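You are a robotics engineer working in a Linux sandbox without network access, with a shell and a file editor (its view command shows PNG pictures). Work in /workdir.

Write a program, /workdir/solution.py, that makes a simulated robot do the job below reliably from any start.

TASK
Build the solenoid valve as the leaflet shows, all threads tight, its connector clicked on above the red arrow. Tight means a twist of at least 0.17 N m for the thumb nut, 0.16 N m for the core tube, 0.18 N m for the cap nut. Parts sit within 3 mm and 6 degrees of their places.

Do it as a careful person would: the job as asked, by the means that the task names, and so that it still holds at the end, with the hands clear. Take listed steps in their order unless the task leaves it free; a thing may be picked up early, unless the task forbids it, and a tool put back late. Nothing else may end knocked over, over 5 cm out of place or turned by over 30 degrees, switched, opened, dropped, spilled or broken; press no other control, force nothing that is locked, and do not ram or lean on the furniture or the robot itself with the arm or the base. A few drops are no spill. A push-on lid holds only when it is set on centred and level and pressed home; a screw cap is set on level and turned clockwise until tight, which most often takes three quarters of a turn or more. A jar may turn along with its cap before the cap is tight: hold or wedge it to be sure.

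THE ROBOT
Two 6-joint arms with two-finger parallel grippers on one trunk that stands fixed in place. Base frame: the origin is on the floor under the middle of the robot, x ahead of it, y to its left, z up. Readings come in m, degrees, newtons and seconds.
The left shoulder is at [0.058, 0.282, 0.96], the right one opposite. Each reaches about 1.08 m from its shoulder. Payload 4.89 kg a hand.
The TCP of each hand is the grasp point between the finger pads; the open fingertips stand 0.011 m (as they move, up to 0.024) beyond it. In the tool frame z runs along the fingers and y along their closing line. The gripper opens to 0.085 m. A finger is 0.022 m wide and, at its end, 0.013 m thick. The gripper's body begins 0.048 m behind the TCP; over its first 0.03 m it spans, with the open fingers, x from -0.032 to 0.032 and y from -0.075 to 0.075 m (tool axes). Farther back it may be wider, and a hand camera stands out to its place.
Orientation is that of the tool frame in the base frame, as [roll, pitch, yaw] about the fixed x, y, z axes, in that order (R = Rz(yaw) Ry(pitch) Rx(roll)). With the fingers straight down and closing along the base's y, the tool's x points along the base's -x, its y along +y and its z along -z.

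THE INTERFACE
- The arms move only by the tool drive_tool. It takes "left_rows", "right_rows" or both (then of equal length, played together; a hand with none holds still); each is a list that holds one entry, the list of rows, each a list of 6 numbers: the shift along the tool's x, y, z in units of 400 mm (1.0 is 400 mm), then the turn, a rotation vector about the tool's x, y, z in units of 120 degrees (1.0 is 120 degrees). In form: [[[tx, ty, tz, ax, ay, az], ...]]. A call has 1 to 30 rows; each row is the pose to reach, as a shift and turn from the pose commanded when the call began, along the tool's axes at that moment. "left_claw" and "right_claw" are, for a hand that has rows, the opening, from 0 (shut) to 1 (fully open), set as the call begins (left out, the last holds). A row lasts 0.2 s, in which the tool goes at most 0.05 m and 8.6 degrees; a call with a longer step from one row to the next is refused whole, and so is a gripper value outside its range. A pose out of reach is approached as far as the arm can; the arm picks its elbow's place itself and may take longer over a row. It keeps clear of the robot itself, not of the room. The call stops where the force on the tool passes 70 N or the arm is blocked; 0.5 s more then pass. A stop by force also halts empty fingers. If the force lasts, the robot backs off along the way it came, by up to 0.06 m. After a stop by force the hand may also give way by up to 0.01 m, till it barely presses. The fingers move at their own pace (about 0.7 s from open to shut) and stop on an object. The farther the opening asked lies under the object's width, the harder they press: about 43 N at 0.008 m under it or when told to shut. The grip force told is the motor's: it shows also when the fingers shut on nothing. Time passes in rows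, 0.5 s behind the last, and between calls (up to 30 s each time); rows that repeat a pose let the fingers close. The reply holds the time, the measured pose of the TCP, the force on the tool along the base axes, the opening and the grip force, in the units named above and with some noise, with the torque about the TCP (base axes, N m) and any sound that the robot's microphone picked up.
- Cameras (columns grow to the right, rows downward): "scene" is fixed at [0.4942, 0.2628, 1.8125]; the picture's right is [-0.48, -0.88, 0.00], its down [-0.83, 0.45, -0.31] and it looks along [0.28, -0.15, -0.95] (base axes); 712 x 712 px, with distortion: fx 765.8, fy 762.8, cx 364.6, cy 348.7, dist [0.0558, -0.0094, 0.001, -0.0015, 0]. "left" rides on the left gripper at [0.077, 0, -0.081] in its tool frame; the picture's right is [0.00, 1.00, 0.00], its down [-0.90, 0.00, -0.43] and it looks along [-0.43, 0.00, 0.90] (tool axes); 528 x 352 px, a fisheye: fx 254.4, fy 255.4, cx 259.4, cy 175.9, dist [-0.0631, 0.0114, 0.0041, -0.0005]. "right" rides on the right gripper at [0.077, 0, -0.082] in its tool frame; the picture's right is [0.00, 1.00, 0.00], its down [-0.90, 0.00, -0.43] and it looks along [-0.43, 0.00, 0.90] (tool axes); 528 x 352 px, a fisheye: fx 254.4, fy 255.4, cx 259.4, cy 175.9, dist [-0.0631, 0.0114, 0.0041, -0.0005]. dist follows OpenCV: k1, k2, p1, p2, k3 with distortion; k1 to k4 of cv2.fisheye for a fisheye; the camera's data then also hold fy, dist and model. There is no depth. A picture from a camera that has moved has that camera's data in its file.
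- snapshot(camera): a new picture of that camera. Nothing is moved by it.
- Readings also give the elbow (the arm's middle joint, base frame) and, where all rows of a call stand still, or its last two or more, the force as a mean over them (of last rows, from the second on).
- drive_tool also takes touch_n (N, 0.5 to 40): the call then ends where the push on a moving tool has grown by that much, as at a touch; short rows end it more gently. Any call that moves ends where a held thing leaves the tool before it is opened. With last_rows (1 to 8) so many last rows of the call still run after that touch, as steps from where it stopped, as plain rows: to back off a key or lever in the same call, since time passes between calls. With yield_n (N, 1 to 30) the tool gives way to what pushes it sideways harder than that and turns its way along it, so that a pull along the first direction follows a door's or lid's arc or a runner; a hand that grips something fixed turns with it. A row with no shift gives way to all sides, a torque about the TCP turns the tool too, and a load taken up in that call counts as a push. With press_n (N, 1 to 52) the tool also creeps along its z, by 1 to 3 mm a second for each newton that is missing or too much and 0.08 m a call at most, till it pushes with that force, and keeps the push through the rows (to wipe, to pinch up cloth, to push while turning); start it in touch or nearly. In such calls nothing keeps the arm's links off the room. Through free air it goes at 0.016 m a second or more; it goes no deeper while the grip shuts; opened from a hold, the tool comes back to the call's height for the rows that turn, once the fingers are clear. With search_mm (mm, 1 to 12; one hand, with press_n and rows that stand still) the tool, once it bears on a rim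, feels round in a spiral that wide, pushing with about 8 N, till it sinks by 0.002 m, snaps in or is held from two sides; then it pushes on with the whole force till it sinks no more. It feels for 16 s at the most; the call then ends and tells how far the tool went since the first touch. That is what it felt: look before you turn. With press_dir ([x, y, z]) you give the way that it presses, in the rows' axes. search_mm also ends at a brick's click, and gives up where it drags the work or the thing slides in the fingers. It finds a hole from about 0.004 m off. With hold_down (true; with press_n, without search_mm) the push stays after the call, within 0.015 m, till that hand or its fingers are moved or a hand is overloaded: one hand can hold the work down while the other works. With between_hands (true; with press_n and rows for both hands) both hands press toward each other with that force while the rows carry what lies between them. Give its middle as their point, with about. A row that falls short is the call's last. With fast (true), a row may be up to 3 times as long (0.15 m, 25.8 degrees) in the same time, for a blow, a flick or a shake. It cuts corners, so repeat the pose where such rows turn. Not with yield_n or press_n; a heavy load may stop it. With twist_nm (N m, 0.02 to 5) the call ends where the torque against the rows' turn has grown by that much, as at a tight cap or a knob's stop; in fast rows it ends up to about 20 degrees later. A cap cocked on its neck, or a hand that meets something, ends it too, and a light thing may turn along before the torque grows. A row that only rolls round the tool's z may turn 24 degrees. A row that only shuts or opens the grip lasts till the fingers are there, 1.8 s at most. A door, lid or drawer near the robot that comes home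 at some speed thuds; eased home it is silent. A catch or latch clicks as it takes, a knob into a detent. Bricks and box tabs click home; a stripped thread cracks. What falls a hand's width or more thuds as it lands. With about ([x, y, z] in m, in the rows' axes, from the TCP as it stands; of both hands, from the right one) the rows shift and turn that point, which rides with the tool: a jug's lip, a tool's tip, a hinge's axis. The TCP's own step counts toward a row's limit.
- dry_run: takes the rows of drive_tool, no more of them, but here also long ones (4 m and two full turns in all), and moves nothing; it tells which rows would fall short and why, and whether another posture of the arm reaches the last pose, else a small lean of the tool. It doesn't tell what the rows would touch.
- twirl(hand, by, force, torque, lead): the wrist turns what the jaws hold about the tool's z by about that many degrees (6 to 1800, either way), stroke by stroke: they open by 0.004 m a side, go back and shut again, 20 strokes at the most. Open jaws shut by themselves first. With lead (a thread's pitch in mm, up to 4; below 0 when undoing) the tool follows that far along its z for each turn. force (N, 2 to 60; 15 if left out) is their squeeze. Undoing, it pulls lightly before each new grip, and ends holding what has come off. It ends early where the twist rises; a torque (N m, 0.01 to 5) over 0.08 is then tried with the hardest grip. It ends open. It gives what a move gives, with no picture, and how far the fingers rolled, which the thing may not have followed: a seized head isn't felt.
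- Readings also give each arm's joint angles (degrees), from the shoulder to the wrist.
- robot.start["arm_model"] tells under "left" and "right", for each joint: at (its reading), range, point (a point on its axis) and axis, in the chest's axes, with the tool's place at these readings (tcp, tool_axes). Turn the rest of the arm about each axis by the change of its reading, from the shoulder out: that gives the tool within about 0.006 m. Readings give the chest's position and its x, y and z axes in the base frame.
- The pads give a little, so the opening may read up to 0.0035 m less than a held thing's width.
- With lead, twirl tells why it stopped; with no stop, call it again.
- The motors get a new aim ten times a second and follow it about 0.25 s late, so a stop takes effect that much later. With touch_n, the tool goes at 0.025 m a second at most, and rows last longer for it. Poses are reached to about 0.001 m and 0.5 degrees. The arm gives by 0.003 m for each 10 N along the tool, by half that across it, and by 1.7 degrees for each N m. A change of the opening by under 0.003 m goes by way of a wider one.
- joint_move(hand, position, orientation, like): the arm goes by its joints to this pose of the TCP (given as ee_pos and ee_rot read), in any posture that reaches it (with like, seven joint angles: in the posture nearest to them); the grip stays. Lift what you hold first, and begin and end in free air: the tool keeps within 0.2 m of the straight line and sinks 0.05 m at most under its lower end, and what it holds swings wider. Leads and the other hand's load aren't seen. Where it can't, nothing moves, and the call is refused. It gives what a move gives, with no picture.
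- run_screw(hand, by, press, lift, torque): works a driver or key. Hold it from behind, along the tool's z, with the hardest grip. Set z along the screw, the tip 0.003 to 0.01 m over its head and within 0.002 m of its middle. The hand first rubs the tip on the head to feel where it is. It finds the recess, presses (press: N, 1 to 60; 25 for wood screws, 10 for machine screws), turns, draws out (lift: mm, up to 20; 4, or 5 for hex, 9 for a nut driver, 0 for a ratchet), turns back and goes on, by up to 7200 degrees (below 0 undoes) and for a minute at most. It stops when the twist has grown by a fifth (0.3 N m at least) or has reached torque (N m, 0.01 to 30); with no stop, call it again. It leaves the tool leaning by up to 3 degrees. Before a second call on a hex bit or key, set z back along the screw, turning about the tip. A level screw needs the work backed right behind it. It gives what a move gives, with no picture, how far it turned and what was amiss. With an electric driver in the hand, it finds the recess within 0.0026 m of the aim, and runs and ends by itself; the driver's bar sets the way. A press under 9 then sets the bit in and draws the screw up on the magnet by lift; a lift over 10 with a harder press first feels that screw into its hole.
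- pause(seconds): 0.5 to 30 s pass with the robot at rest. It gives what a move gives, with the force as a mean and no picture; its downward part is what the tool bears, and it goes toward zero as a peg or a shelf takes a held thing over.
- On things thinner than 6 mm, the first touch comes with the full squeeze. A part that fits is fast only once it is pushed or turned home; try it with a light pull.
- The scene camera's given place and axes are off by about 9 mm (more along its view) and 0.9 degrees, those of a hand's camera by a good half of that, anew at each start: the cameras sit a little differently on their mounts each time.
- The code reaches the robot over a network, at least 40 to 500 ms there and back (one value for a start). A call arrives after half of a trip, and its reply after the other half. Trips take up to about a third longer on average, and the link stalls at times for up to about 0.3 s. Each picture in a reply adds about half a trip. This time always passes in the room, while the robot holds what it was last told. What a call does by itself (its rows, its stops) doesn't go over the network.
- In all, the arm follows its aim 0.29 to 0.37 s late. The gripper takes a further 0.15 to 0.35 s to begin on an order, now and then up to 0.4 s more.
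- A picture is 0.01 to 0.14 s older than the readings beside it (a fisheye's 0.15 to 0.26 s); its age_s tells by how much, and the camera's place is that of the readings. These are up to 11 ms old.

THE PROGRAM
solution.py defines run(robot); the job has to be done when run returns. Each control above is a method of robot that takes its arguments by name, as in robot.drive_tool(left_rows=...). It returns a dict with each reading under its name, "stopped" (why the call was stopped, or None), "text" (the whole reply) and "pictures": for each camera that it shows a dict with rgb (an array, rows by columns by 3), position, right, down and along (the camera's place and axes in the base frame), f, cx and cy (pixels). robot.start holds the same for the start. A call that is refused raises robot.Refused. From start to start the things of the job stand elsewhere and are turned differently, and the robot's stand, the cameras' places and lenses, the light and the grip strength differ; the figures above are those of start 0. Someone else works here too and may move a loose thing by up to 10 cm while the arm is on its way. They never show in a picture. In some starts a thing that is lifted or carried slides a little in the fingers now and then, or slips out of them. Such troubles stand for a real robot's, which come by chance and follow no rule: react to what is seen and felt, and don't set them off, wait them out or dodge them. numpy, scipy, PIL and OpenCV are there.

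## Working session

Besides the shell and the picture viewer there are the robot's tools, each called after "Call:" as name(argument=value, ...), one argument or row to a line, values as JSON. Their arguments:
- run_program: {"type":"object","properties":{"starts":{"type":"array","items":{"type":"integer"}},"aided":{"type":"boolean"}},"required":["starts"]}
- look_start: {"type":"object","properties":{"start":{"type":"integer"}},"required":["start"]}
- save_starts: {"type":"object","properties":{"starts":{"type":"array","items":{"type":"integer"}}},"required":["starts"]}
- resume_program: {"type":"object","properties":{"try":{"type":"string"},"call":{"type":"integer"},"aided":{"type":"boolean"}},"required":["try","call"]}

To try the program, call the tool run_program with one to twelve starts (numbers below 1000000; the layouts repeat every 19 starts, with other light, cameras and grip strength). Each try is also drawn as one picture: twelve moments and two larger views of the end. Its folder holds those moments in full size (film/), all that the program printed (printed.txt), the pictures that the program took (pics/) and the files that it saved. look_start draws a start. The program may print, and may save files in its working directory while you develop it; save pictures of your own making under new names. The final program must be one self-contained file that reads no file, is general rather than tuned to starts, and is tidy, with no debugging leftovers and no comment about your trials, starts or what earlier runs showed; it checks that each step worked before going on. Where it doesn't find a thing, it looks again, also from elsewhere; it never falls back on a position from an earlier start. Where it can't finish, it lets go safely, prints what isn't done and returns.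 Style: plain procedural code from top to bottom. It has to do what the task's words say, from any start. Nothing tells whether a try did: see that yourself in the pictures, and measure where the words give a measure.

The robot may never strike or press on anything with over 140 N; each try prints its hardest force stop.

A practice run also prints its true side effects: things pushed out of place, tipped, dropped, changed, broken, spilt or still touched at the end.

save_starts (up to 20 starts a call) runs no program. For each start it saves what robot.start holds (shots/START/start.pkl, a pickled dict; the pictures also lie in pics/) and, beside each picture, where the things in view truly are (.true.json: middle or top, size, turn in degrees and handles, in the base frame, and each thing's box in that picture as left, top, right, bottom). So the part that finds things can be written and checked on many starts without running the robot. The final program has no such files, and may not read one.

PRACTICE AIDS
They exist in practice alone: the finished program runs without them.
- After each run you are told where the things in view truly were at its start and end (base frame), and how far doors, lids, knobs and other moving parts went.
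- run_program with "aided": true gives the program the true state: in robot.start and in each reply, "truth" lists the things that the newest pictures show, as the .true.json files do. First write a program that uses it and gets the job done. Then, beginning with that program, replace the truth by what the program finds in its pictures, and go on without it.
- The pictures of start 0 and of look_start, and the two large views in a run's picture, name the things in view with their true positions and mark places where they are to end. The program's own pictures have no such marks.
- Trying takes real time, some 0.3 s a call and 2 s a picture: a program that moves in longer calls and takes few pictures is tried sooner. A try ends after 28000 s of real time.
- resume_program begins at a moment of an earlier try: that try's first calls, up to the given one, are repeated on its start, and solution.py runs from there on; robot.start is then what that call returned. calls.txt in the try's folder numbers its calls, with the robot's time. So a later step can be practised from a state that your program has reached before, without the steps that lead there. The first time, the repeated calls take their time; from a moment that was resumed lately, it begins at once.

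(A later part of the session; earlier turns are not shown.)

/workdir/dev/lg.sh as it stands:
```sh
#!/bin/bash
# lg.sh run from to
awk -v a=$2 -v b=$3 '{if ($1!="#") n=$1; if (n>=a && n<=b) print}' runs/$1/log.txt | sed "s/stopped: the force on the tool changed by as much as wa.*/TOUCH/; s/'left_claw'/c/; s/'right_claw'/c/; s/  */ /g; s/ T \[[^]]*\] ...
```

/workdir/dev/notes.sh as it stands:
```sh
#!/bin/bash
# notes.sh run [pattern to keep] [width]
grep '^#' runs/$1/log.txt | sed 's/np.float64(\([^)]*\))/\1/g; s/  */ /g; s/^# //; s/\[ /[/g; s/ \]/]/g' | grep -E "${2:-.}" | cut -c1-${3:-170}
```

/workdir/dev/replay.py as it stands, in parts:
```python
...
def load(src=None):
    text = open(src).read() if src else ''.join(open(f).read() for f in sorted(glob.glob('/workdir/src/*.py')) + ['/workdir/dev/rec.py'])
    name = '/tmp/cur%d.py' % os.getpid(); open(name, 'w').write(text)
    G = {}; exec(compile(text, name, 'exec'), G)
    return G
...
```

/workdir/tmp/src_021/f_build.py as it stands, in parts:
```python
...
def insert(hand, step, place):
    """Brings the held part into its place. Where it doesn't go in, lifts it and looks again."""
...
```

Call:
run_program(
  starts=[98,106,110,95,96,97,99,100,101,102],
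  aided=true,
)

```text
start 98: the program ran to its end; ended at 2406 s after 679 calls; force stops 0; side effects: none; picture: runs/021_start98/film.png
truly, at the start (base frame, m): valve body middle [0.8, 0.173, 0.77], turned 91.0 degrees; strainer middle [0.719, 0.278, 0.748], turned -83.0 degrees; diaphragm middle [0.946, 0.248, 0.748], turned 175.0 degrees; large spring middle [0.85, 0.297, 0.748], turned 121.0 degrees; valve bonnet middle [0.919, 0.428, 0.755], turned 40.0 degrees; plunger middle [0.904, -0.055, 0.759], turned -23.0 degrees; small spring middle [0.826, -0.161, 0.747], turned -117.0 degrees; valve coil middle [0.901, -0.204, 0.761], turned -154.0 degrees; coil ring middle [0.75, -0.313, 0.744], turned -136.0 degrees; thumb nut middle [0.708, 0.122, 0.751], turned 145.0 degrees; thumb nut middle [0.692, 0.322, 0.751], turned 167.0 degrees; core tube middle [0.793, -0.048, 0.777], turned -95.0 degrees; cap nut middle [1.037, -0.392, 0.747], turned 56.0 degrees; connector middle [0.804, -0.218, 0.755], turned 163.0 degrees
truly, at the end (base frame, m): valve body middle [0.8, 0.173, 0.77], turned 91.0 degrees; valve bonnet middle [0.799, 0.173, 0.795], turned 91.0 degrees; valve coil middle [0.812, 0.173, 0.836], turned 89.0 degrees; coil ring middle [0.799, 0.173, 0.862], turned -151.0 degrees; thumb nut middle [0.799, 0.221, 0.799], turned 133.0 degrees; thumb nut middle [0.8, 0.125, 0.799], turned 158.0 degrees; core tube middle [0.799, 0.173, 0.839], turned -120.0 degrees; cap nut middle [0.799, 0.173, 0.873], turned 28.0 degrees; connector middle [0.84, 0.173, 0.842], turned 90.0 degrees
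The valve is built.

start 106: the program ran to its end; ended at 3271 s after 1061 calls; force stops 0; side effects: none; picture: runs/021_start106/film.png
truly, at the start (base frame, m): valve body middle [0.78, -0.051, 0.77], turned -97.0 degrees; strainer middle [0.69, -0.092, 0.748], turned -147.0 degrees; diaphragm middle [0.88, -0.008, 0.748], turned -70.0 degrees; large spring middle [0.786, 0.252, 0.748], turned 171.0 degrees; valve bonnet middle [0.772, 0.143, 0.755], turned 175.0 degrees; plunger middle [1.099, -0.252, 0.759], turned 130.0 degrees; small spring middle [0.8, -0.272, 0.747], turned -19.0 degrees; valve coil middle [0.927, -0.156, 0.761], turned -20.0 degrees; coil ring middle [0.754, -0.281, 0.744], turned -55.0 degrees; thumb nut middle [0.712, 0.212, 0.751], turned 117.0 degrees; thumb nut middle [0.943, 0.029, 0.751], turned -94.0 degrees; core tube middle [0.868, -0.238, 0.777], turned 24.0 degrees; cap nut middle [0.675, -0.257, 0.747], turned -106.0 degrees; connector middle [0.989, -0.278, 0.755], turned 59.0 degrees
truly, at the end (base frame, m): valve body middle [0.78, -0.051, 0.77], turned -97.0 degrees; valve bonnet middle [0.78, -0.052, 0.795], turned 83.0 degrees; valve coil middle [0.766, -0.051, 0.836], turned -95.0 degrees; coil ring middle [0.78, -0.052, 0.862], turned -68.0 degrees; thumb nut middle [0.774, -0.099, 0.799], turned 68.0 degrees; thumb nut middle [0.786, -0.004, 0.799], turned -150.0 degrees; cap nut middle [0.78, -0.052, 0.874], turned -125.0 degrees; connector middle [0.738, -0.049, 0.842], turned -95.0 degrees
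The valve is built.

start 110: the program ran to its end; ended at 2692 s after 779 calls; force stops 0; side effects: none; picture: runs/021_start110/film.png
truly, at the start (base frame, m): valve body middle [0.87, -0.094, 0.77], turned -176.0 degrees; strainer middle [0.735, -0.156, 0.748], turned -88.0 degrees; diaphragm middle [0.694, 0.35, 0.748], turned 15.0 degrees; large spring middle [0.866, 0.368, 0.748], turned -115.0 degrees; valve bonnet middle [0.848, 0.221, 0.755], turned -81.0 degrees; plunger middle [0.663, -0.025, 0.759], turned 133.0 degrees; small spring middle [0.751, 0.101, 0.747], turned 138.0 degrees; valve coil middle [0.74, 0.023, 0.761], turned -177.0 degrees; coil ring middle [0.805, -0.28, 0.744], turned 45.0 degrees; thumb nut middle [0.922, 0.345, 0.751], turned -76.0 degrees; thumb nut middle [0.94, 0.099, 0.751], turned -121.0 degrees; core tube middle [0.91, -0.273, 0.777], turned -20.0 degrees; cap nut middle [0.726, -0.367, 0.747], turned 2.0 degrees; connector middle [0.681, -0.127, 0.755], turned -56.0 degrees
truly, at the end (base frame, m): valve body middle [0.859, -0.095, 0.77], turned 177.0 degrees; valve bonnet middle [0.859, -0.095, 0.795], turned 177.0 degrees; valve coil middle [0.859, -0.081, 0.836], turned 180.0 degrees; coil ring middle [0.859, -0.095, 0.862], turned 53.0 degrees; thumb nut middle [0.811, -0.092, 0.799], turned -87.0 degrees; thumb nut middle [0.906, -0.097, 0.799], turned 106.0 degrees; cap nut middle [0.859, -0.095, 0.874], turned -15.0 degrees; connector middle [0.86, -0.053, 0.842], turned 179.0 degrees
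The valve is built.

start 95: the program ran to its end; ended at 2699 s after 817 calls; force stops 0; side effects: none; picture: runs/021_start95/film.png
truly, at the start (base frame, m): valve body middle [0.775, 0.136, 0.77], turned -17.0 degrees; strainer middle [0.643, 0.008, 0.748], turned -50.0 degrees; diaphragm middle [0.829, 0.361, 0.748], turned -73.0 degrees; large spring middle [0.797, 0.426, 0.748], turned -179.0 degrees; valve bonnet middle [0.671, 0.365, 0.755], turned 61.0 degrees; plunger middle [0.841, -0.124, 0.759], turned -3.0 degrees; small spring middle [0.829, -0.241, 0.747], turned 36.0 degrees; valve coil middle [0.729, -0.04, 0.761], turned 53.0 degrees; coil ring middle [0.755, -0.179, 0.744], turned 22.0 degrees; thumb nut middle [0.761, 0.356, 0.751], turned 53.0 degrees; thumb nut middle [0.647, 0.139, 0.751], turned -143.0 degrees; core tube middle [0.888, -0.299, 0.777], turned 84.0 degrees; cap nut middle [0.828, -0.39, 0.747], turned 43.0 degrees; connector middle [0.673, -0.254, 0.755], turned 178.0 degrees
truly, at the end (base frame, m): valve body middle [0.775, 0.136, 0.77], turned -18.0 degrees; valve bonnet middle [0.775, 0.137, 0.795], turned 162.0 degrees; valve coil middle [0.772, 0.124, 0.836], turned -13.0 degrees; coil ring middle [0.775, 0.137, 0.862], turned -29.0 degrees; thumb nut middle [0.729, 0.15, 0.799], turned 20.0 degrees; thumb nut middle [0.821, 0.121, 0.799], turned -161.0 degrees; core tube middle [0.775, 0.137, 0.839], turned 69.0 degrees; cap nut middle [0.775, 0.137, 0.874], turned 24.0 degrees; connector middle [0.766, 0.097, 0.842], turned -14.0 degrees
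The valve is built.

start 96: the program ran to its end; ended at 1735 s after 549 calls; force stops 0; side effects: none; picture: runs/021_start96/film.png
truly, at the start (base frame, m): valve body middle [0.825, 0.127, 0.77], turned -159.0 degrees; strainer middle [0.87, 0.237, 0.748], turned -88.0 degrees; diaphragm middle [0.841, 0.305, 0.748], turned 101.0 degrees; large spring middle [0.761, 0.287, 0.748], turned -103.0 degrees; valve bonnet middle [0.826, 0.466, 0.755], turned 20.0 degrees; plunger middle [0.642, 0.194, 0.759], turned -19.0 degrees; small spring middle [0.801, -0.159, 0.747], turned 91.0 degrees; valve coil middle [0.652, -0.016, 0.761], turned -141.0 degrees; coil ring middle [0.848, -0.287, 0.744], turned -96.0 degrees; thumb nut middle [0.7, 0.392, 0.751], turned -27.0 degrees; thumb nut middle [0.793, -0.116, 0.751], turned -27.0 degrees; core tube middle [0.731, -0.101, 0.777], turned -75.0 degrees; cap nut middle [0.719, -0.409, 0.747], turned 93.0 degrees; connector middle [0.666, -0.222, 0.755], turned 19.0 degrees
truly, at the end (base frame, m): valve body middle [0.825, 0.127, 0.77], turned -159.0 degrees; valve bonnet middle [0.825, 0.126, 0.795], turned 21.0 degrees; valve coil middle [0.819, 0.139, 0.836], turned -159.0 degrees; coil ring middle [0.824, 0.126, 0.862], turned -111.0 degrees; thumb nut middle [0.869, 0.144, 0.799], turned -58.0 degrees; thumb nut middle [0.78, 0.11, 0.799], turned -30.0 degrees; core tube middle [0.825, 0.126, 0.839], turned -65.0 degrees; cap nut middle [0.825, 0.126, 0.874], turned 72.0 degrees; connector middle [0.809, 0.165, 0.842], turned -158.0 degrees
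The valve is built.

start 97: the program ran to its end; ended at 1634 s after 479 calls; force stops 0; side effects: none; picture: runs/021_start97/film.png
truly, at the start (base frame, m): valve body middle [0.766, -0.104, 0.77], turned -94.0 degrees; strainer middle [0.636, 0.163, 0.748], turned -155.0 degrees; diaphragm middle [0.888, -0.087, 0.748], turned 88.0 degrees; large spring middle [0.672, -0.162, 0.748], turned -35.0 degrees; valve bonnet middle [0.75, 0.079, 0.755], turned 86.0 degrees; plunger middle [1.052, -0.388, 0.759], turned -118.0 degrees; small spring middle [0.67, 0.039, 0.747], turned 169.0 degrees; valve coil middle [0.733, -0.269, 0.761], turned -76.0 degrees; coil ring middle [0.819, -0.326, 0.744], turned -141.0 degrees; thumb nut middle [0.817, 0.257, 0.751], turned -74.0 degrees; thumb nut middle [0.66, -0.076, 0.751], turned 164.0 degrees; core tube middle [0.677, -0.342, 0.777], turned -54.0 degrees; cap nut middle [0.629, -0.194, 0.747], turned 88.0 degrees; connector middle [0.769, -0.432, 0.755], turned -122.0 degrees
truly, at the end (base frame, m): valve body middle [0.766, -0.104, 0.77], turned -94.0 degrees; valve bonnet middle [0.766, -0.105, 0.795], turned 86.0 degrees; small spring middle [0.766, -0.104, 0.841], turned 158.0 degrees; valve coil middle [0.752, -0.104, 0.836], turned -93.0 degrees; coil ring middle [0.767, -0.105, 0.862], turned -154.0 degrees; thumb nut middle [0.769, -0.056, 0.799], turned -96.0 degrees; thumb nut middle [0.763, -0.152, 0.799], turned 164.0 degrees; cap nut middle [0.766, -0.105, 0.873], turned 87.0 degrees; connector middle [0.724, -0.103, 0.842], turned -93.0 degrees
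The valve is built.

start 99: the program ran to its end; ended at 2433 s after 688 calls; force stops 0; side effects: none; picture: runs/021_start99/film.png
truly, at the start (base frame, m): valve body middle [0.767, 0.079, 0.77], turned 85.0 degrees; strainer middle [0.697, 0.323, 0.748], turned 7.0 degrees; diaphragm middle [0.877, 0.171, 0.748], turned -161.0 degrees; large spring middle [0.754, 0.313, 0.748], turned 173.0 degrees; valve bonnet middle [0.89, 0.284, 0.755], turned 22.0 degrees; plunger middle [0.655, 0.113, 0.759], turned -97.0 degrees; small spring middle [0.732, -0.33, 0.747], turned -15.0 degrees; valve coil middle [0.812, -0.07, 0.761], turned 11.0 degrees; coil ring middle [0.788, -0.224, 0.744], turned -174.0 degrees; thumb nut middle [0.626, 0.041, 0.751], turned 29.0 degrees; thumb nut middle [0.651, 0.166, 0.751], turned 169.0 degrees; core tube middle [0.896, -0.334, 0.777], turned 173.0 degrees; cap nut middle [0.702, -0.086, 0.747], turned -82.0 degrees; connector middle [0.637, -0.32, 0.755], turned -104.0 degrees
truly, at the end (base frame, m): valve body middle [0.767, 0.079, 0.77], turned 85.0 degrees; valve bonnet middle [0.768, 0.079, 0.795], turned 84.0 degrees; valve coil middle [0.781, 0.079, 0.836], turned 89.0 degrees; coil ring middle [0.767, 0.079, 0.862], turned 176.0 degrees; thumb nut middle [0.762, 0.032, 0.799], turned -15.0 degrees; thumb nut middle [0.772, 0.127, 0.799], turned 155.0 degrees; core tube middle [0.768, 0.079, 0.839], turned 155.0 degrees; cap nut middle [0.768, 0.079, 0.873], turned -115.0 degrees; connector middle [0.809, 0.079, 0.842], turned 90.0 degrees
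The valve is built.

start 100: the program ran to its end; ended at 2115 s after 567 calls; force stops 0; side effects: none; picture: runs/021_start100/film.png
truly, at the start (base frame, m): valve body middle [0.716, -0.13, 0.77], turned -72.0 degrees; strainer middle [0.645, 0.119, 0.748], turned 139.0 degrees; diaphragm middle [0.852, -0.041, 0.748], turned 146.0 degrees; large spring middle [0.82, 0.241, 0.748], turned -91.0 degrees; valve bonnet middle [0.734, 0.403, 0.755], turned -131.0 degrees; plunger middle [0.776, -0.291, 0.759], turned 150.0 degrees; small spring middle [0.928, -0.263, 0.747], turned -58.0 degrees; valve coil middle [0.923, -0.381, 0.761], turned 59.0 degrees; coil ring middle [0.915, -0.02, 0.744], turned -106.0 degrees; thumb nut middle [0.672, 0.28, 0.751], turned 82.0 degrees; thumb nut middle [0.617, 0.17, 0.751], turned 47.0 degrees; core tube middle [0.68, 0.028, 0.777], turned 0.0 degrees; cap nut middle [0.84, -0.179, 0.747], turned -26.0 degrees; connector middle [0.659, -0.289, 0.755], turned -92.0 degrees
truly, at the end (base frame, m): valve body middle [0.716, -0.13, 0.77], turned -72.0 degrees; valve bonnet middle [0.716, -0.13, 0.795], turned -72.0 degrees; valve coil middle [0.704, -0.135, 0.836], turned -71.0 degrees; coil ring middle [0.716, -0.131, 0.862], turned -99.0 degrees; thumb nut middle [0.701, -0.084, 0.799], turned 57.0 degrees; thumb nut middle [0.731, -0.175, 0.799], turned -31.0 degrees; cap nut middle [0.716, -0.13, 0.874], turned -55.0 degrees; connector middle [0.677, -0.144, 0.842], turned -70.0 degrees
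The valve is built.

start 101: the program ran to its end; ended at 2358 s after 654 calls; force stops 0; side effects: none; picture: runs/021_start101/film.png
truly, at the start (base frame, m): valve body middle [0.817, -0.11, 0.77], turned 52.0 degrees; strainer middle [0.729, 0.061, 0.748], turned 90.0 degrees; diaphragm middle [0.84, 0.057, 0.748], turned 142.0 degrees; large spring middle [0.623, 0.282, 0.748], turned -127.0 degrees; valve bonnet middle [0.714, 0.153, 0.755], turned -89.0 degrees; plunger middle [0.769, -0.281, 0.759], turned 17.0 degrees; small spring middle [0.722, -0.325, 0.747], turned 34.0 degrees; valve coil middle [0.656, -0.481, 0.761], turned 90.0 degrees; coil ring middle [0.939, -0.447, 0.744], turned 56.0 degrees; thumb nut middle [0.913, 0.102, 0.751], turned 61.0 degrees; thumb nut middle [0.831, 0.238, 0.751], turned 62.0 degrees; core tube middle [0.683, -0.132, 0.777], turned -91.0 degrees; cap nut middle [0.686, -0.083, 0.747], turned -95.0 degrees; connector middle [0.854, -0.332, 0.755], turned -34.0 degrees
truly, at the end (base frame, m): valve body middle [0.817, -0.11, 0.77], turned 52.0 degrees; valve bonnet middle [0.818, -0.11, 0.795], turned -127.0 degrees; valve coil middle [0.829, -0.117, 0.836], turned 54.0 degrees; coil ring middle [0.817, -0.11, 0.862], turned 44.0 degrees; thumb nut middle [0.788, -0.148, 0.799], turned 49.0 degrees; thumb nut middle [0.847, -0.072, 0.799], turned 51.0 degrees; cap nut middle [0.818, -0.11, 0.873], turned -102.0 degrees; connector middle [0.851, -0.134, 0.842], turned 55.0 degrees
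The valve is built.

start 102: the program ran to its end; ended at 1694 s after 465 calls; force stops 0; side effects: none; picture: runs/021_start102/film.png
truly, at the start (base frame, m): valve body middle [0.761, -0.136, 0.77], turned -59.0 degrees; strainer middle [0.782, 0.157, 0.748], turned -128.0 degrees; diaphragm middle [0.788, 0.315, 0.748], turned -45.0 degrees; large spring middle [0.946, 0.096, 0.748], turned 151.0 degrees; valve bonnet middle [0.77, 0.432, 0.755], turned -144.0 degrees; plunger middle [0.625, -0.306, 0.759], turned -77.0 degrees; small spring middle [0.75, -0.301, 0.747], turned -72.0 degrees; valve coil middle [0.698, 0.078, 0.761], turned -6.0 degrees; coil ring middle [0.893, -0.253, 0.744], turned 44.0 degrees; thumb nut middle [0.81, 0.04, 0.751], turned -134.0 degrees; thumb nut middle [0.676, 0.328, 0.751], turned 50.0 degrees; core tube middle [0.627, -0.105, 0.777], turned -49.0 degrees; cap nut middle [0.712, -0.357, 0.747], turned -139.0 degrees; connector middle [0.899, -0.161, 0.755], turned 56.0 degrees
truly, at the end (base frame, m): valve body middle [0.761, -0.136, 0.77], turned -59.0 degrees; valve bonnet middle [0.76, -0.137, 0.795], turned -59.0 degrees; plunger middle [0.76, -0.137, 0.821], turned -67.0 degrees; small spring middle [0.76, -0.136, 0.841], turned -93.0 degrees; valve coil middle [0.749, -0.144, 0.836], turned -59.0 degrees; coil ring middle [0.76, -0.137, 0.862], turned 50.0 degrees; thumb nut middle [0.785, -0.177, 0.799], turned -142.0 degrees; thumb nut middle [0.736, -0.095, 0.799], turned 26.0 degrees; core tube middle [0.76, -0.137, 0.839], turned -36.0 degrees; cap nut middle [0.76, -0.137, 0.874], turned -163.0 degrees; connector middle [0.725, -0.159, 0.842], turned -59.0 degrees
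The valve is built.
```

```bash
cd /workdir; for r in runs/021_*; do echo "== $(basename $r)"; grep -aE 'inspected coil \[|squared|TROUBLE|(screwed|tighten) cap' $r/log.txt | sed -E 's/<true.*//; s/inspected coil \[.*yaw (-?[0-9.]+) \[.*/coil \1/; s/; the commanded.*//' | cut -c1-150; done
```

```text
== 021_start100
# [356 1362s] TROUBLE coil the coil is not where it seemed to be 
# [438 1593s] coil 4.1
# [527 2005s] screwed cap nut 7 16.0 the twist at the wrist rose to the torque asked for 
# [535 2024s] coil 1.1
== 021_start101
# [148 368s] TROUBLE bonnet the bonnet is not where it seemed to be 
# [401 1416s] TROUBLE small spring the small spring has not been seen 
# [542 1909s] coil 4.5
# [602 2229s] screwed cap nut 7 0.0 the twist at the wrist rose to the torque asked for 
# [610 2244s] coil 1.6
# [614 2255s] squared 1.57 stopped in row 5 (right hand): the torque grew by the amount asked
# [619 2264s] coil 1.7
# [623 2277s] squared 1.72 stopped in row 5 (right hand): the torque grew by the amount asked
# [628 2286s] coil 1.4
== 021_start102
# [376 1345s] coil 3.6
# [432 1623s] screwed cap nut 7 0.0 the twist at the wrist rose to the torque asked for 
# [440 1637s] coil -0.0
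== 021_start106
# [221 489s] TROUBLE thumb nut the left hand was stopped: stopped in row 8 (left hand): the held thing left the tool
# [372 1081s] TROUBLE thumb nut the thumb nut is not where it seemed to be 
# [454 1312s] TROUBLE thumb nut the thumb nut is not where it seemed to be 
# [774 2398s] TROUBLE coil the right hand was stopped: stopped in row 6 (right hand): the held thing left the tool
# [842 2581s] coil 4.0
# [910 2895s] screwed cap nut 7 7.0 the twist at the wrist rose to the torque asked for 
# [918 2909s] coil 2.1
# [924 2922s] squared 2.05 stopped in row 4 (right hand): the torque grew by the amount asked
# [929 2930s] coil 2.2
# [933 2941s] squared 2.21 stopped in row 4 (right hand): the torque grew by the amount asked
# [938 2949s] coil 2.4
# [966 3028s] TROUBLE connector the right hand was stopped: stopped in row 13 (right hand): the held thing left the tool
# [1009 3155s] coil 2.2
# [1014 3167s] squared 2.2 stopped in row 4 (right hand): the torque grew by the amount asked
# [1019 3175s] coil 2.4
# [1025 3189s] squared 2.44 stopped in row 4 (right hand): the torque grew by the amount asked
# [1030 3198s] coil 2.3
== 021_start110
# [111 294s] TROUBLE diaphragm the left hand was stopped: stopped in row 14 (left hand): the held thing left the tool
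# [270 745s] TROUBLE thumb nut the left hand was stopped: stopped in row 8 (left hand): the held thing left the tool
# [526 1773s] TROUBLE small spring the right hand was stopped: stopped in row 14 (right hand): the held thing left the tool
# [651 2215s] coil 4.3
# [707 2519s] screwed cap nut 7 0.0 the twist at the wrist rose to the torque asked for 
# [715 2534s] coil 1.7
# [719 2544s] squared 1.73 stopped in row 5 (right hand): the torque grew by the amount asked
# [724 2554s] coil 1.8
# [728 2564s] squared 1.76 stopped in row 5 (right hand): the torque grew by the amount asked
# [734 2575s] coil 1.7
== 021_start95
# [135 318s] TROUBLE bonnet the left hand was stopped: stopped in row 15 (left hand): the held thing left the tool
# [318 1084s] TROUBLE plunger the right hand was stopped: stopped in row 8 (right hand): the held thing left the tool
# [516 1732s] coil 4.9
# [580 1912s] TROUBLE cap nut the cap nut is not where it seemed to be 
# [623 2035s] TROUBLE cap nut the cap nut is not in the fingers 
# [704 2416s] screwed cap nut 7 1.0 the twist at the wrist rose to the torque asked for 
# [712 2430s] coil 3.5
# [714 2438s] TROUBLE connector the left hand fell short of its aim 
# [758 2557s] coil 3.4
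# [762 2567s] squared 3.4 stopped in row 4 (left hand): the torque grew by the amount asked
# [767 2576s] coil 3.3
# [772 2586s] squared 3.33 stopped in row 3 (left hand): the torque grew by the amount asked
# [777 2595s] coil 3.3
== 021_start96
# [402 1261s] coil 4.4
# [503 1638s] screwed cap nut 7 9.0 the twist at the wrist rose to the torque asked for 
# [511 1652s] coil 1.8
# [517 1664s] squared 1.78 stopped in row 5 (left hand): the torque grew by the amount asked
# [522 1672s] coil 1.1
== 021_start97
# [367 1242s] coil 2.5
# [434 1536s] screwed cap nut 7 1.0 the twist at the wrist rose to the torque asked for 
# [442 1550s] coil 2.1
# [448 1565s] squared 2.06 None [0.01, -0.01, 0.31] [-1.2  -4.12  2.07] 
# [453 1574s] coil 0.8
== 021_start98
# [72 203s] TROUBLE strainer the strainer is not where it seemed to be 
# [519 1807s] coil 4.5
# [623 2254s] screwed cap nut 7 0.0 the twist at the wrist rose to the torque asked for 
# [631 2270s] coil -1.1
== 021_start99
# [215 519s] TROUBLE bonnet the bonnet does not go in 
# [504 1742s] coil 4.5
# [568 2078s] screwed cap nut 7 9.0 the twist at the wrist rose to the torque asked for 
# [576 2095s] coil 5.8
# [580 2108s] squared 5.81 stopped in row 4 (left hand): the torque grew by the amount asked
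# [586 2119s] coil 4.8
# [590 2131s] squared 4.77 stopped in row 3 (left hand): the torque grew by the amount asked
# [596 2142s] coil 4.8
# [639 2273s] TROUBLE connector the connector does not sit in its place 
```

```bash
cd /workdir; cat dev/load.py | head -40; cat > tmp/cy.py <<'EOF'
import sys; sys.path.insert(0,'/workdir/dev')
import pickle,glob,numpy as np
def calls(r):
    for f in sorted(glob.glob(r+'/calls0*.pkl')):
        with open(f,'rb') as h:
            while True:
                try: yield pickle.load(h)
                except EOFError: break
for r in sorted(glob.glob('runs/021_*')):
    out=[];last=None
    for n,(name,kw,rep) in enumerate(calls(r)):
        T={t['name']:t for t in rep.get('truth') or ()}
        if name=='twirl' and out: out.append('T')
        if 'valve coil' in T and 'valve body' in T and T['valve coil']['centre'][2]>0.82:
            d=(T['valve coil']['yaw']-T['valve body']['yaw']+180)%360-180
            s='%.1f'%d+('/r%.0f'%T['coil ring']['yaw'] if 'coil ring' in T and T['coil ring']['centre'][2]>0.82 else '')
            if s!=last: out.append('%d:%s'%(n,s)); last=s
    print(r[5:],' '.join(out)[:400])
EOF
python3 tmp/cy.py
```

```text
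import json,glob,cv2,numpy as np,os
def load_pic(p):
    d=json.load(open(p[:-4]+'.json'))
    d={k:(np.array(v) if isinstance(v,list) else v) for k,v in d.items()}
    d['rgb']=cv2.imread(p)[...,::-1].copy(); d['cam']=p[:-4].split('_')[-1]; d['file']=p
    return d
def load_run(run):
    L=sorted(glob.glob(run+'/pics/*.png'),key=lambda p:int(os.path.basename(p).split('_')[0]))
    return [load_pic(p) for p in L if not os.path.basename(p).startswith('000')]
021_start100 410:0.0 412:5.0 477:5.0/r-95 T T T T T T T 527:1.0/r-99
021_start101 527:6.0 528:0.0 530:5.0 556:5.0/r47 T T T T T T T 602:2.0/r44
021_start102 362:0.0 365:5.0 372:4.0 385:4.0/r54 392:4.0/r55 T T T T T T T 432:0.0/r51 456:0.0/r50
021_start106 830:0.0 832:5.0 857:5.0/r-65 T T T T T T T 910:2.0/r-68
021_start110 638:0.0 640:4.0 664:4.0/r55 T T T T T T T 707:2.0/r52 716:2.0/r53 719:2.0/r52 769:3.0/r53
021_start95 505:-1.0 507:5.0 546:5.0/r12 547:5.0/r11 T T T 692:5.0/r-29 T T T T 704:3.0/r-30 715:4.0/r-30 809:5.0/r-29
021_start96 387:0.0 390:4.0 391:5.0 426:5.0/r-105 436:5.0/r-106 T T T T T T T 503:2.0/r-109 517:1.0/r-110 541:0.0/r-111
021_start97 350:-1.0 352:5.0 376:5.0/r-150 T T T T T T T 434:2.0/r-152 448:1.0/r-154
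021_start98 494:0.0 496:4.0 548:4.0/r-145 585:4.0 598:4.0/r-145 T T T T T T T 623:-2.0/r-151 649:-2.0 661:-2.0/r-151
021_start99 474:-1.0 476:4.0 517:4.0/r177 520:4.0/r176 T T T T T T T 568:6.0/r177 580:4.0/r176
```

```bash
cd /workdir; dev/lg.sh 021_start99 552 592 230
```

```text
552 1926.9 l 2 [ 0. -0. 0. 1. 0.1 -0. ] -> [767.8 79.3 891.6] [-180.0, -0.2, 159.7] F [-0.7, -0.6, 0.1] g 41.2 0.0 
553 1928.5 l 3 [0.3 0.2 0. 0. 0. 0. ] -> [767.8 79.3 891.6] [-180.0, -0.2, 159.7] F [-0.4, -0.3, -0.7] g 41.2 0.1 
554 1930.1 l 3 [0.3 0.2 0. 0. 0. 0. ] -> [767.2 79.6 890.9] [-180.0, -0.2, 159.7] F [-0.2, -0.6, 0.0] g 41.2 0.1 
555 1960.4 twirl l {'by': 360, 'lead': 1.0, 'torque': 0.26} -> [767.4 79.6 890.3] [-179.8, -0.6, 160.0] F [0.11, 0.01, 0.03] g 41.2 0.0 fingers rolled: 360.0 | strokes: 4 
556 1961.8 l {'touch_n': 6} 2 [ 0. -0. -2. 0. 0. 0.] -> [768.1 78.8 892.4] [-179.8, -0.5, 160.0] F [0.4, 0.7, 0.1] g 41.2 0.1 
557 1963.5 l 3 [1. 0.7 0. 0. 0. 0. ] -> [767.5 80.8 892. ] [-179.8, -0.6, 160.0] F [-0.6, 0.2, 0.2] g 41.2 0.0 
558 1965.1 l 3 [-0.1 -0.6 0. 0. 0. 0. ] -> [766.7 80. 892.1] [-179.8, -0.6, 160.0] F [-0.3, -0.7, 0.1] g 41.2 0.1 
559 1995.0 twirl l {'by': 360, 'lead': 1.0, 'torque': 0.26} -> [767.7 79.5 891.8] [179.6, -1.1, 159.9] F [0.21, -0.03, 0.03] g 41.2 0.1 fingers rolled: 360.0 | strokes: 4 
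560 1996.5 l 2 [-0. -0. 0. 0.4 -1.1 0. ] -> [768.2 80. 891.6] [180.0, -0.1, 159.9] F [0.6, 0.6, -0.2] g 41.5 0.0 
561 1998.1 l 3 [ 0.4 -0.3 0. 0. 0. 0. ] -> [767.6 79.1 890.9] [180.0, -0.1, 159.9] F [-0.3, 0.0, -0.8] g 41.1 0.1 
562 1999.8 l 3 [0.3 0.4 0. 0. 0. 0. ] -> [767.1 79.8 891.1] [180.0, -0.1, 159.9] F [-0.4, 0.1, -0.3] g 41.1 0.2 
563 2029.7 twirl l {'by': 360, 'lead': 1.0, 'torque': 0.26} -> [768.3 79.4 890.1] [-179.6, 0.2, 159.7] F [0.13, -0.09, -0.03] g 41.1 0.1 fingers rolled: 360.0 | strokes: 4 
564 2031.1 l {'touch_n': 6} 2 [-0. -0. -2.2 0. 0. 0. ] -> [768.2 79.2 892. ] [-179.6, 0.2, 159.7] F [0.5, 0.8, 0.4] g 41.7 0.2 
565 2032.8 l 3 [ 0.6 0.2 -0. 0. 0. 0. ] -> [767.5 80.1 892.3] [-179.6, 0.2, 159.7] F [-0.2, 0.3, 0.6] g 41.1 0.0 
566 2063.6 twirl l {'by': 360, 'lead': 1.0, 'torque': 0.26} -> [767.1 79.7 891.1] [-179.2, 0.2, 160.1] F [-0.14, 0.13, -0.17] g 41.6 0.0 fingers rolled: 360.0 | strokes: 4 
567 2065.0 l {'touch_n': 6} 2 [-0. -0. -1.2 0. 0. 0. ] -> [767.1 80. 892.1] [-179.2, 0.2, 160.1] F [-0.1, -1.0, -0.8] g 41.6 0.2 
568 2077.9 twirl l {'by': 360, 'lead': 1.0, 'torque': 0.26} -> [767.1 80.1 892. ] [-179.4, 0.7, 142.5] F [-0.04, -0.1, -0.1] g 41.6 0.2 fingers rolled: 9.0 | strokes: 2 | stopped: the twist at the wrist rose to the torque asked fo
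# [568 2078s] screwed cap nut 7 9.0 the twist at the wrist rose to the torque asked for 
569 2080.8 l {c: 1.0} 8 [-23.5 -10.5 -24.7 -0.4 0.8 24.2] -> [779.5 58. 917.3] [-179.8, 0.2, 118.1] F [0.02, 0.13, -0.07] g 84.7 0.0 
570 2080.8 snap l 
571 2085.9 l {c: 1.0} 16 [ 25.1 24.6 -0. -0.3 -0. -90.2] -> [789.3 91.5 917.4] [179.9, 0.2, -151.6] F [0.15, -0.05, 0.21] g 84.7 0.1 
572 2085.9 snap l 
# [572 2086s] inspected cap nut [ 0.53 -0.03 1.15] tilt 0.4 yaw 0.0 [0.64 0.6 0.5 0.39 0.28] 0.64 <true [768. 79. 866.] yaw -114 tilt 0>
573 2089.6 l {c: 1.0} 5 [-0.1 0.1 14. 0.1 0.2 0.1] -> [788.9 91.4 903. ] [179.9, 0.2, -151.6] F [0.0, 0.07, -0.46] g 84.7 0.2 cpu 1.1
574 2089.6 snap l 
575 2094.8 l {c: 1.0} 16 [ 24.6 -25. 40.7 0.2 0.1 90.1] -> [779.6 57.7 861.6] [-179.7, -0.2, 118.1] F [-0.05, 0.02, -0.22] g 84.7 0.1 
576 2094.8 snap l 
# [576 2095s] inspected coil [ 0.21 -0.5 0.56] tilt 0.4 yaw 5.8 [0.78 0.78 0.48 0.35 0.31] 0.78 <true [768. 80. 815.] yaw 91 tilt 0>
577 2102.2 l {c: 0.647} 13 [ 25.3 -0.3 4.8 -0.2 -0.3 -62.3] -> [766.9 80.4 856.8] [-179.9, 0.2, -179.6] F [0.06, 0.35, 0.25] g 54.8 0.1 cpu 3.2
578 2103.8 l {'touch_n': 5} 3 [0. 0. 5.9 0. 0. 0. ] -> [766.8 80.4 852. ] [-179.9, 0.2, -179.6] F [0.3, -0.3, -0.2] g 54.8 0.1 
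579 2106.0 l {c: 0.412} 3 [0. 0. 0. 0. 0. 0.] -> [766.9 79.7 852.2] [-179.7, 0.2, -179.6] F [0.18, -1.91, 0.21] g 44.2 27.5 
# [579 2106s] held coil [-0.35 -0. 38.27] 44.2 27.5 
580 2107.7 l {'twist_nm': 0.3} 8 [0. 0. 0. 0. 0. 5.8] -> [767. 79.7 852.2] [-179.7, 0.2, 179.0] F [-0.3, -0.9, 1.3] g 44.2 26.5 stopped in row 4 (left hand): the torque grew by the amount asked; the commanded pose is now the measu
# [580 2108s] squared 5.81 stopped in row 4 (left hand): the torque grew by the amount asked; the commanded pose is now the measured one [-0.01, -0.01, 0.07] [-0.3 -0.9 1.3] 
581 2109.7 l {c: 0.626} 3 [0. 0. 0. 0. 0. 0.] -> [766.9 79.7 852.1] [-179.7, 0.2, 179.0] F [0.22, -0.02, -0.19] g 53.4 0.1 
582 2111.3 l 2 [-0. -0. -5.2 0. 0. 0. ] -> [766.8 79.7 857.3] [-179.7, 0.3, 179.0] F [0.1, 0.1, -0.3] g 53.4 0.0 
583 2113.5 l {c: 1.0} 6 [-22.5 12.3 -13.9 -0.4 0.2 -29.3] -> [789.6 91.9 871.7] [179.9, -0.1, -151.9] F [0.2, -0.36, -0.1] g 85.1 0.1 
584 2113.5 snap l 
585 2118.6 l {c: 1.0} 16 [ 25.2 -25.2 9.5 0. -0.2 89.8] -> [779.2 57.2 861.8] [179.9, -0.1, 118.4] F [-0.05, 0.21, -0.19] g 85.1 0.0 
586 2118.6 snap l 
# [586 2119s] inspected coil [ 0.25 -0.27 0.94] tilt 0.4 yaw 4.8 [0.77 0.75 0.49 0.4 0.32] 0.77 <true [768. 79. 815.] yaw 89 tilt 0>
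587 2125.7 l {c: 0.647} 13 [ 25.5 0.4 4.9 0.1 -0. -61. ] -> [767.8 79.8 856.7] [-179.9, 0.0, 179.6] F [0.21, 0.08, -0.2] g 55.1 0.1 cpu 2.8
588 2127.3 l {'touch_n': 5} 3 [0. 0. 5.8 0. 0. 0. ] -> [767.6 79.9 851.1] [-179.9, 0.0, 179.6] F [-0.5, 0.2, 0.5] g 55.1 0.0 
589 2129.6 l {c: 0.412} 3 [0. 0. 0. 0. 0. 0.] -> [767.7 79.7 851.2] [-179.9, 0.0, 179.6] F [0.17, -0.6, 0.15] g 44.2 26.3 
# [589 2130s] held coil [ 0.32 -0. 37.27] 44.2 26.3 
590 2131.0 l {'twist_nm': 0.3} 8 [0. 0. 0. 0. 0. 4.8] -> [767.7 79.7 851.2] [-179.8, 0.1, 179.3] F [0.3, -1.0, 0.6] g 44.2 26.1 stopped in row 3 (left hand): the torque grew by the amount asked; the commanded pose is now the measu
# [590 2131s] squared 4.77 stopped in row 3 (left hand): the torque grew by the amount asked; the commanded pose is now the measured one [0.0, -0.02, -0.01] [ 0.3 -1. 0.6] 
591 2133.1 l {c: 0.626} 3 [0. 0. 0. 0. 0. 0.] -> [767.7 79.7 851.2] [-179.8, 0.1, 179.3] F [0.06, -0.16, 0.1] g 53.5 0.1 
592 2134.6 l 2 [-0. -0. -6.1 0. 0. 0. ] -> [767.8 79.6 857.4] [-179.8, 0.1, 179.3] F [0.2, -0.4, -0.8] g 53.5 0.1 
```

```bash
cd /workdir; dev/notes.sh 021_start99 'bonnet|valve \[|felt' 190 | head -60
```

```text
[67 172s] seen bonnet 0.52 [891.23 283.86 740.] -158 0 <true [890. 284. 740.] yaw 22 tilt 0>
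[78 232s] valve [0.11 -0.31] yaw -0.10 sup 0.67 
[98 274s] valve [0.13 -0.36] yaw 0.01 sup 0.69 
[117 317s] valve [-0.2 0.27] yaw -0.40 sup 0.72 
[129 343s] plan bonnet build left [891.23 283.86 772.58 30. 0.] 92.41 None 
[133 351s] examined bonnet 432.25 0.76 0.84 [] 
[133 351s] found bonnet [890.67 284.5 739.33] -158.0 0 <true [890. 284. 740.] yaw 22 tilt 0>
[133 351s] plan bonnet build left [890.67 284.5 771.91 30. 0.] 92.52 None 
[136 358s] held bonnet [-0.42 0. 33.37] 35.6 28.3 
[139 366s] hold bonnet slid 0.0 alike 0.52 0.52 fit [-0.69 0.03 -0.81] yaw -0.2 <true [767. 80. 824.] yaw 84 tilt 0>
[139 366s] valve [0.3 -0.38] yaw -0.18 sup 0.42 
[143 379s] down bonnet aimed [-0.08 0.34] at [0.21 -0.26] over stop 3.7 [-0.4 -0.1 -2.3] True 
[157 405s] hold bonnet slid 0.0 alike 0.49 0.49 fit [-1.04 0.2 -0.15] yaw -0.9 <true [769. 81. 819.] yaw 83 tilt 5>
[157 405s] valve [0.56 -0.32] yaw 0.00 sup 0.50 
[161 416s] down bonnet aimed [0.24 0.13] at [0.04 -0.87] over stop 20.3 [0.5 0.2 -4.8] True 
[173 438s] felt in 11 [0.65 -0.1] -1.6 [0.5 -1.4 -2.] 
[174 439s] down bonnet aimed [0.24 0.13] at [0.67 -0.56] over stop 17.4 [1.6 -1.8 -6.] True 
[178 446s] felt in 3 [0.97 -1.1] -2.2 [0.8 -0.7 -1.6] 
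[179 449s] down bonnet aimed [0.24 0.13] at [1.11 -1.6] over stop 13.4 [1. -2.3 -2.3] True 
[193 474s] hold bonnet slid 0.0 alike 0.36 0.36 fit [-0.69 0.33 1.14] yaw -2.3 <true [769. 79. 816.] yaw 82 tilt 7>
[193 474s] valve [0.11 -0.39] yaw -0.13 sup 0.50 
[198 487s] down bonnet aimed [-0.04 -0.33] at [-0.24 0.33] over stop 19.0 [0.5 -1.6 -5.1] True 
[201 492s] felt in 2 [-0.25 -0.21] -2.1 [-0.2 -1.3 -2.6] 
[202 494s] down bonnet aimed [-0.04 -0.33] at [0.06 -0.77] over stop 16.1 [0.4 -0.8 -5.1] True 
[215 519s] TROUBLE bonnet the bonnet does not go in 
[218 532s] set down bonnet -0.25 
[249 602s] seen bonnet 0.57 [900.69 280.47 740.] -97 0 <true [900. 279. 740.] yaw 83 tilt 0>
[249 602s] plan bonnet build left [900.69 280.47 772.58 0. 0.] 1.97 None 
[266 684s] examined bonnet 1019.17 0.73 0.88 [] 
[266 684s] found bonnet [900.37 279.62 739.33] -97.5 0 <true [900. 279. 740.] yaw 83 tilt 0>
[266 684s] plan bonnet build left [900.37 279.62 771.91 0. 0.] 2.08 None 
[269 697s] held bonnet [0.83 -0. 32.07] 35.4 28.6 
[272 705s] hold bonnet slid 0.0 alike 0.77 0.77 fit [-0.38 0.74 -1.25] yaw -0.0 <true [766. 78. 824.] yaw 84 tilt 1>
[272 705s] valve [-0.11 -0.17] yaw -0.16 sup 0.56 
[279 724s] down bonnet aimed [-0.19 0.26] at [0.35 0.44] over stop 0.3 [-0.1 -0.4 -4.4] True 
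[285 735s] inspected bonnet [0.1 -0.6 0.77] tilt 0.4 yaw -0.2 [0.58 0.56 0.43 0.31 0.23] 0.58 <true [768. 79. 780.] yaw 84 tilt 0>
[299 776s] valve [-0.25 -0.17] yaw -0.36 sup 0.48 
[346 1052s] valve [0.53 -0.57] yaw 0.01 sup 0.58 
[381 1307s] valve [0.08 0.11] yaw -0.44 sup 0.56 
[414 1400s] valve [-0.07 -0.05] yaw -0.60 sup 0.66 
[437 1460s] valve [-0.29 -0.13] yaw -0.10 sup 0.66 
[475 1672s] valve [0.14 0.55] yaw -0.27 sup 0.70 
[480 1687s] felt in 0 [0.03 0.2] -1.9 [2. 1.8 -1.1] 
[495 1716s] valve [-0.61 0.51] yaw -0.20 sup 0.58 
[518 1782s] valve [0.11 -0.06] yaw 0.04 sup 0.69 
[541 1847s] valve [-0.31 0.12] yaw 0.09 sup 0.66 
[626 2241s] valve [-0.12 0.67] yaw 0.28 sup 0.71 
```

```bash
cd /workdir; dev/notes.sh 021_start95 'cap nut' 190 | tail -22; dev/lg.sh 021_start95 618 624 230; dev/lg.sh 021_start95 711 716 230
```

```text
[567 1876s] held cap nut [0.65 -0. 26.34] 27.1 31.6 
[569 1884s] set down cap nut -0.07 
[570 1886s] plan cap nut build left [739.05 -140.22 765.77 0. 0.] -10.0 None 
[580 1912s] examined cap nut -9.43 0.15 0.46 [] 
[580 1912s] TROUBLE cap nut the cap nut is not where it seemed to be 
[611 1976s] seen cap nut 0.62 [820.98 -105.15 740.] 0 0 <true [820. -105. 740.] yaw 44 tilt 0>
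[611 1976s] plan cap nut restage right [820.98 -105.15 765.77 90. 0.] None [780. -80. 765.77 90. 0.] 
[619 2024s] examined cap nut 279.18 0.75 0.87 [] 
[619 2024s] found cap nut [820.27 -105.28 739.26] -0.0 0 <true [820. -105. 740.] yaw 44 tilt 0>
[619 2024s] plan cap nut restage right [820.27 -105.28 765.03 90. 0.] None [780. -80. 765.77 90. 0.] 
[622 2033s] held cap nut [0.47 -0. 26.14] 27.1 32.3 
[623 2035s] TROUBLE cap nut the cap nut is not in the fingers 
[654 2098s] seen cap nut 0.56 [796.47 -86.51 740.] 0 0 <true [796. -87. 740.] yaw 42 tilt 0>
[654 2098s] plan cap nut build left [796.47 -86.51 765.77 0. 0.] -10.0 None 
[671 2176s] examined cap nut 241.87 0.62 0.92 [] 
[671 2176s] found cap nut [796. -86.14 738.89] -0.0 0 <true [796. -87. 740.] yaw 42 tilt 0>
[671 2176s] plan cap nut build left [796. -86.14 764.66 0. 0.] -10.0 None 
[674 2182s] held cap nut [-0.58 -0. 26.41] 27.4 32.2 
[677 2190s] hold cap nut slid 0.0 alike 0.49 0.49 fit [-0.14 0.27 -0.65] yaw -0.0 <true [775. 137. 894.] yaw 33 tilt 1>
[683 2201s] down cap nut aimed [0.2 -0.13] at [0.3 0.21] over stop -0.1 [0.7 -0.1 0.] True 
[704 2416s] screwed cap nut 7 1.0 the twist at the wrist rose to the torque asked for 
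[708 2423s] inspected cap nut [-0.14 0.39 1.19] tilt 0.3 yaw 0.0 [0.53 0.52 0.42 0.32 0.21] 0.53 <true [775. 137. 866.] yaw 23 tilt 0>
618 2023.7 r {c: 0.744} 6 [-20.5 -0.5 29.3 0.1 -0. 13.1] -> [ 820.9 -104.8 784.9] [180.0, -0.2, -89.8] F [0.23, 0.22, -0.4] g 62.7 0.0 
619 2023.7 snap r 
# [619 2024s] examined cap nut 279.18 0.75 0.87 [] 
# [619 2024s] found cap nut [ 820.27 -105.28 739.26] -0.0 0 <true [ 820. -105. 740.] yaw 44 tilt 0>
# [619 2024s] plan cap nut restage right [ 820.27 -105.28 765.03 90. 0. ] None [780. -80. 765.77 90. 0. ] 
620 2029.5 r {c: 0.449} 5 [ 0.4 0.6 8.7 -0. -0.2 0.2] -> [ 820.8 -105.1 776. ] [-179.8, 0.2, -89.7] F [0.0, 0.44, -0.15] g 37.9 0.2 cpu 3.1
621 2031.0 r {'touch_n': 5} 4 [ 0. 0. 11. 0. 0. 0.] -> [ 820.1 -104.9 765.3] [-179.8, 0.2, -89.7] F [-0.7, 0.0, 0.3] g 37.9 0.0 
622 2033.0 r {c: 0.214} 3 [0. 0. 0. 0. 0. 0.] -> [ 820.1 -104.9 765.4] [-179.8, 0.2, -89.7] F [-0.22, -0.02, 0.14] g 27.1 32.3 
# [622 2033s] held cap nut [ 0.47 -0. 26.14] 27.1 32.3 
623 2035.2 r 7 [-25.2 39.9 -19.7 -0.2 0.2 0.3] -> [780.2 -79.6 785.6] [-180.0, -0.2, -90.2] F [-0.3, 0.7, 0.9] g 17.9 0.1 
# [623 2035s] TROUBLE cap nut the cap nut is not in the fingers 
624 2036.1 r 6 [ 0.2 -0. -70. 0. 0. 0. ] -> [780.2 -79.8 785.1] [-180.0, -0.2, -90.2] F [-0.5, -0.3, 0.3] g 17.9 0.0 stopped in row 1 (right hand): the held thing left the tool; the commanded pose is now the measured one 
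711 2430.4 l {c: 1.0} 16 [ 24.9 -24.7 40.6 0. 0. 90. ] -> [788.8 115.3 861.8] [180.0, -0.2, 122.4] F [0.05, 0.15, 0.18] g 84.8 0.1 
712 2430.4 snap l 
# [712 2430s] inspected coil [-0.15 0.63 0.47] tilt 0.2 yaw 3.5 [0.8 0.79 0.54 0.42 0.32] 0.8 <true [775. 137. 815.] yaw -14 tilt 0>
713 2436.9 l {c: 0.647} 11 [25.4 0. 5.4 -0.1 -0.2 46.3] -> [769. 130.7 867.2] [-179.7, 0.6, 76.4] F [-19.92, -11.64, 23.09] g 60.0 18.3 cpu 2.3
714 2438.2 l {'touch_n': 8} 5 [ 7.4 4.7 10.6 0. 0. 0. ] -> [770.3 130.9 870. ] [-179.5, 0.6, 76.0] F [-0.2, 0.2, 1.1] g 57.4 1.5 stopped in row 3 (left hand): the force on the tool changed by as much as was asked; the commanded po
# [714 2438s] TROUBLE connector the left hand fell short of its aim 
715 2439.3 l 4 [ -0.5 -0.4 -45. 0. 0. 0. ] -> [770.2 131.6 874.5] [180.0, 0.1, 75.9] F [1.4, 0.2, -0.6] g 55.7 0.0 stopped in row 3 (left hand): the held thing left the tool; the commanded pose is now the measured one 
716 2446.6 l {c: 1.0} 28 [ 270.1 -169.7 -41.3 0.2 0. 163.6] -> [671.5 434. 915. ] [-179.8, -0.1, -87.7] F [-0.2, 0.4, -0.6] g 85.4 0.1 
```

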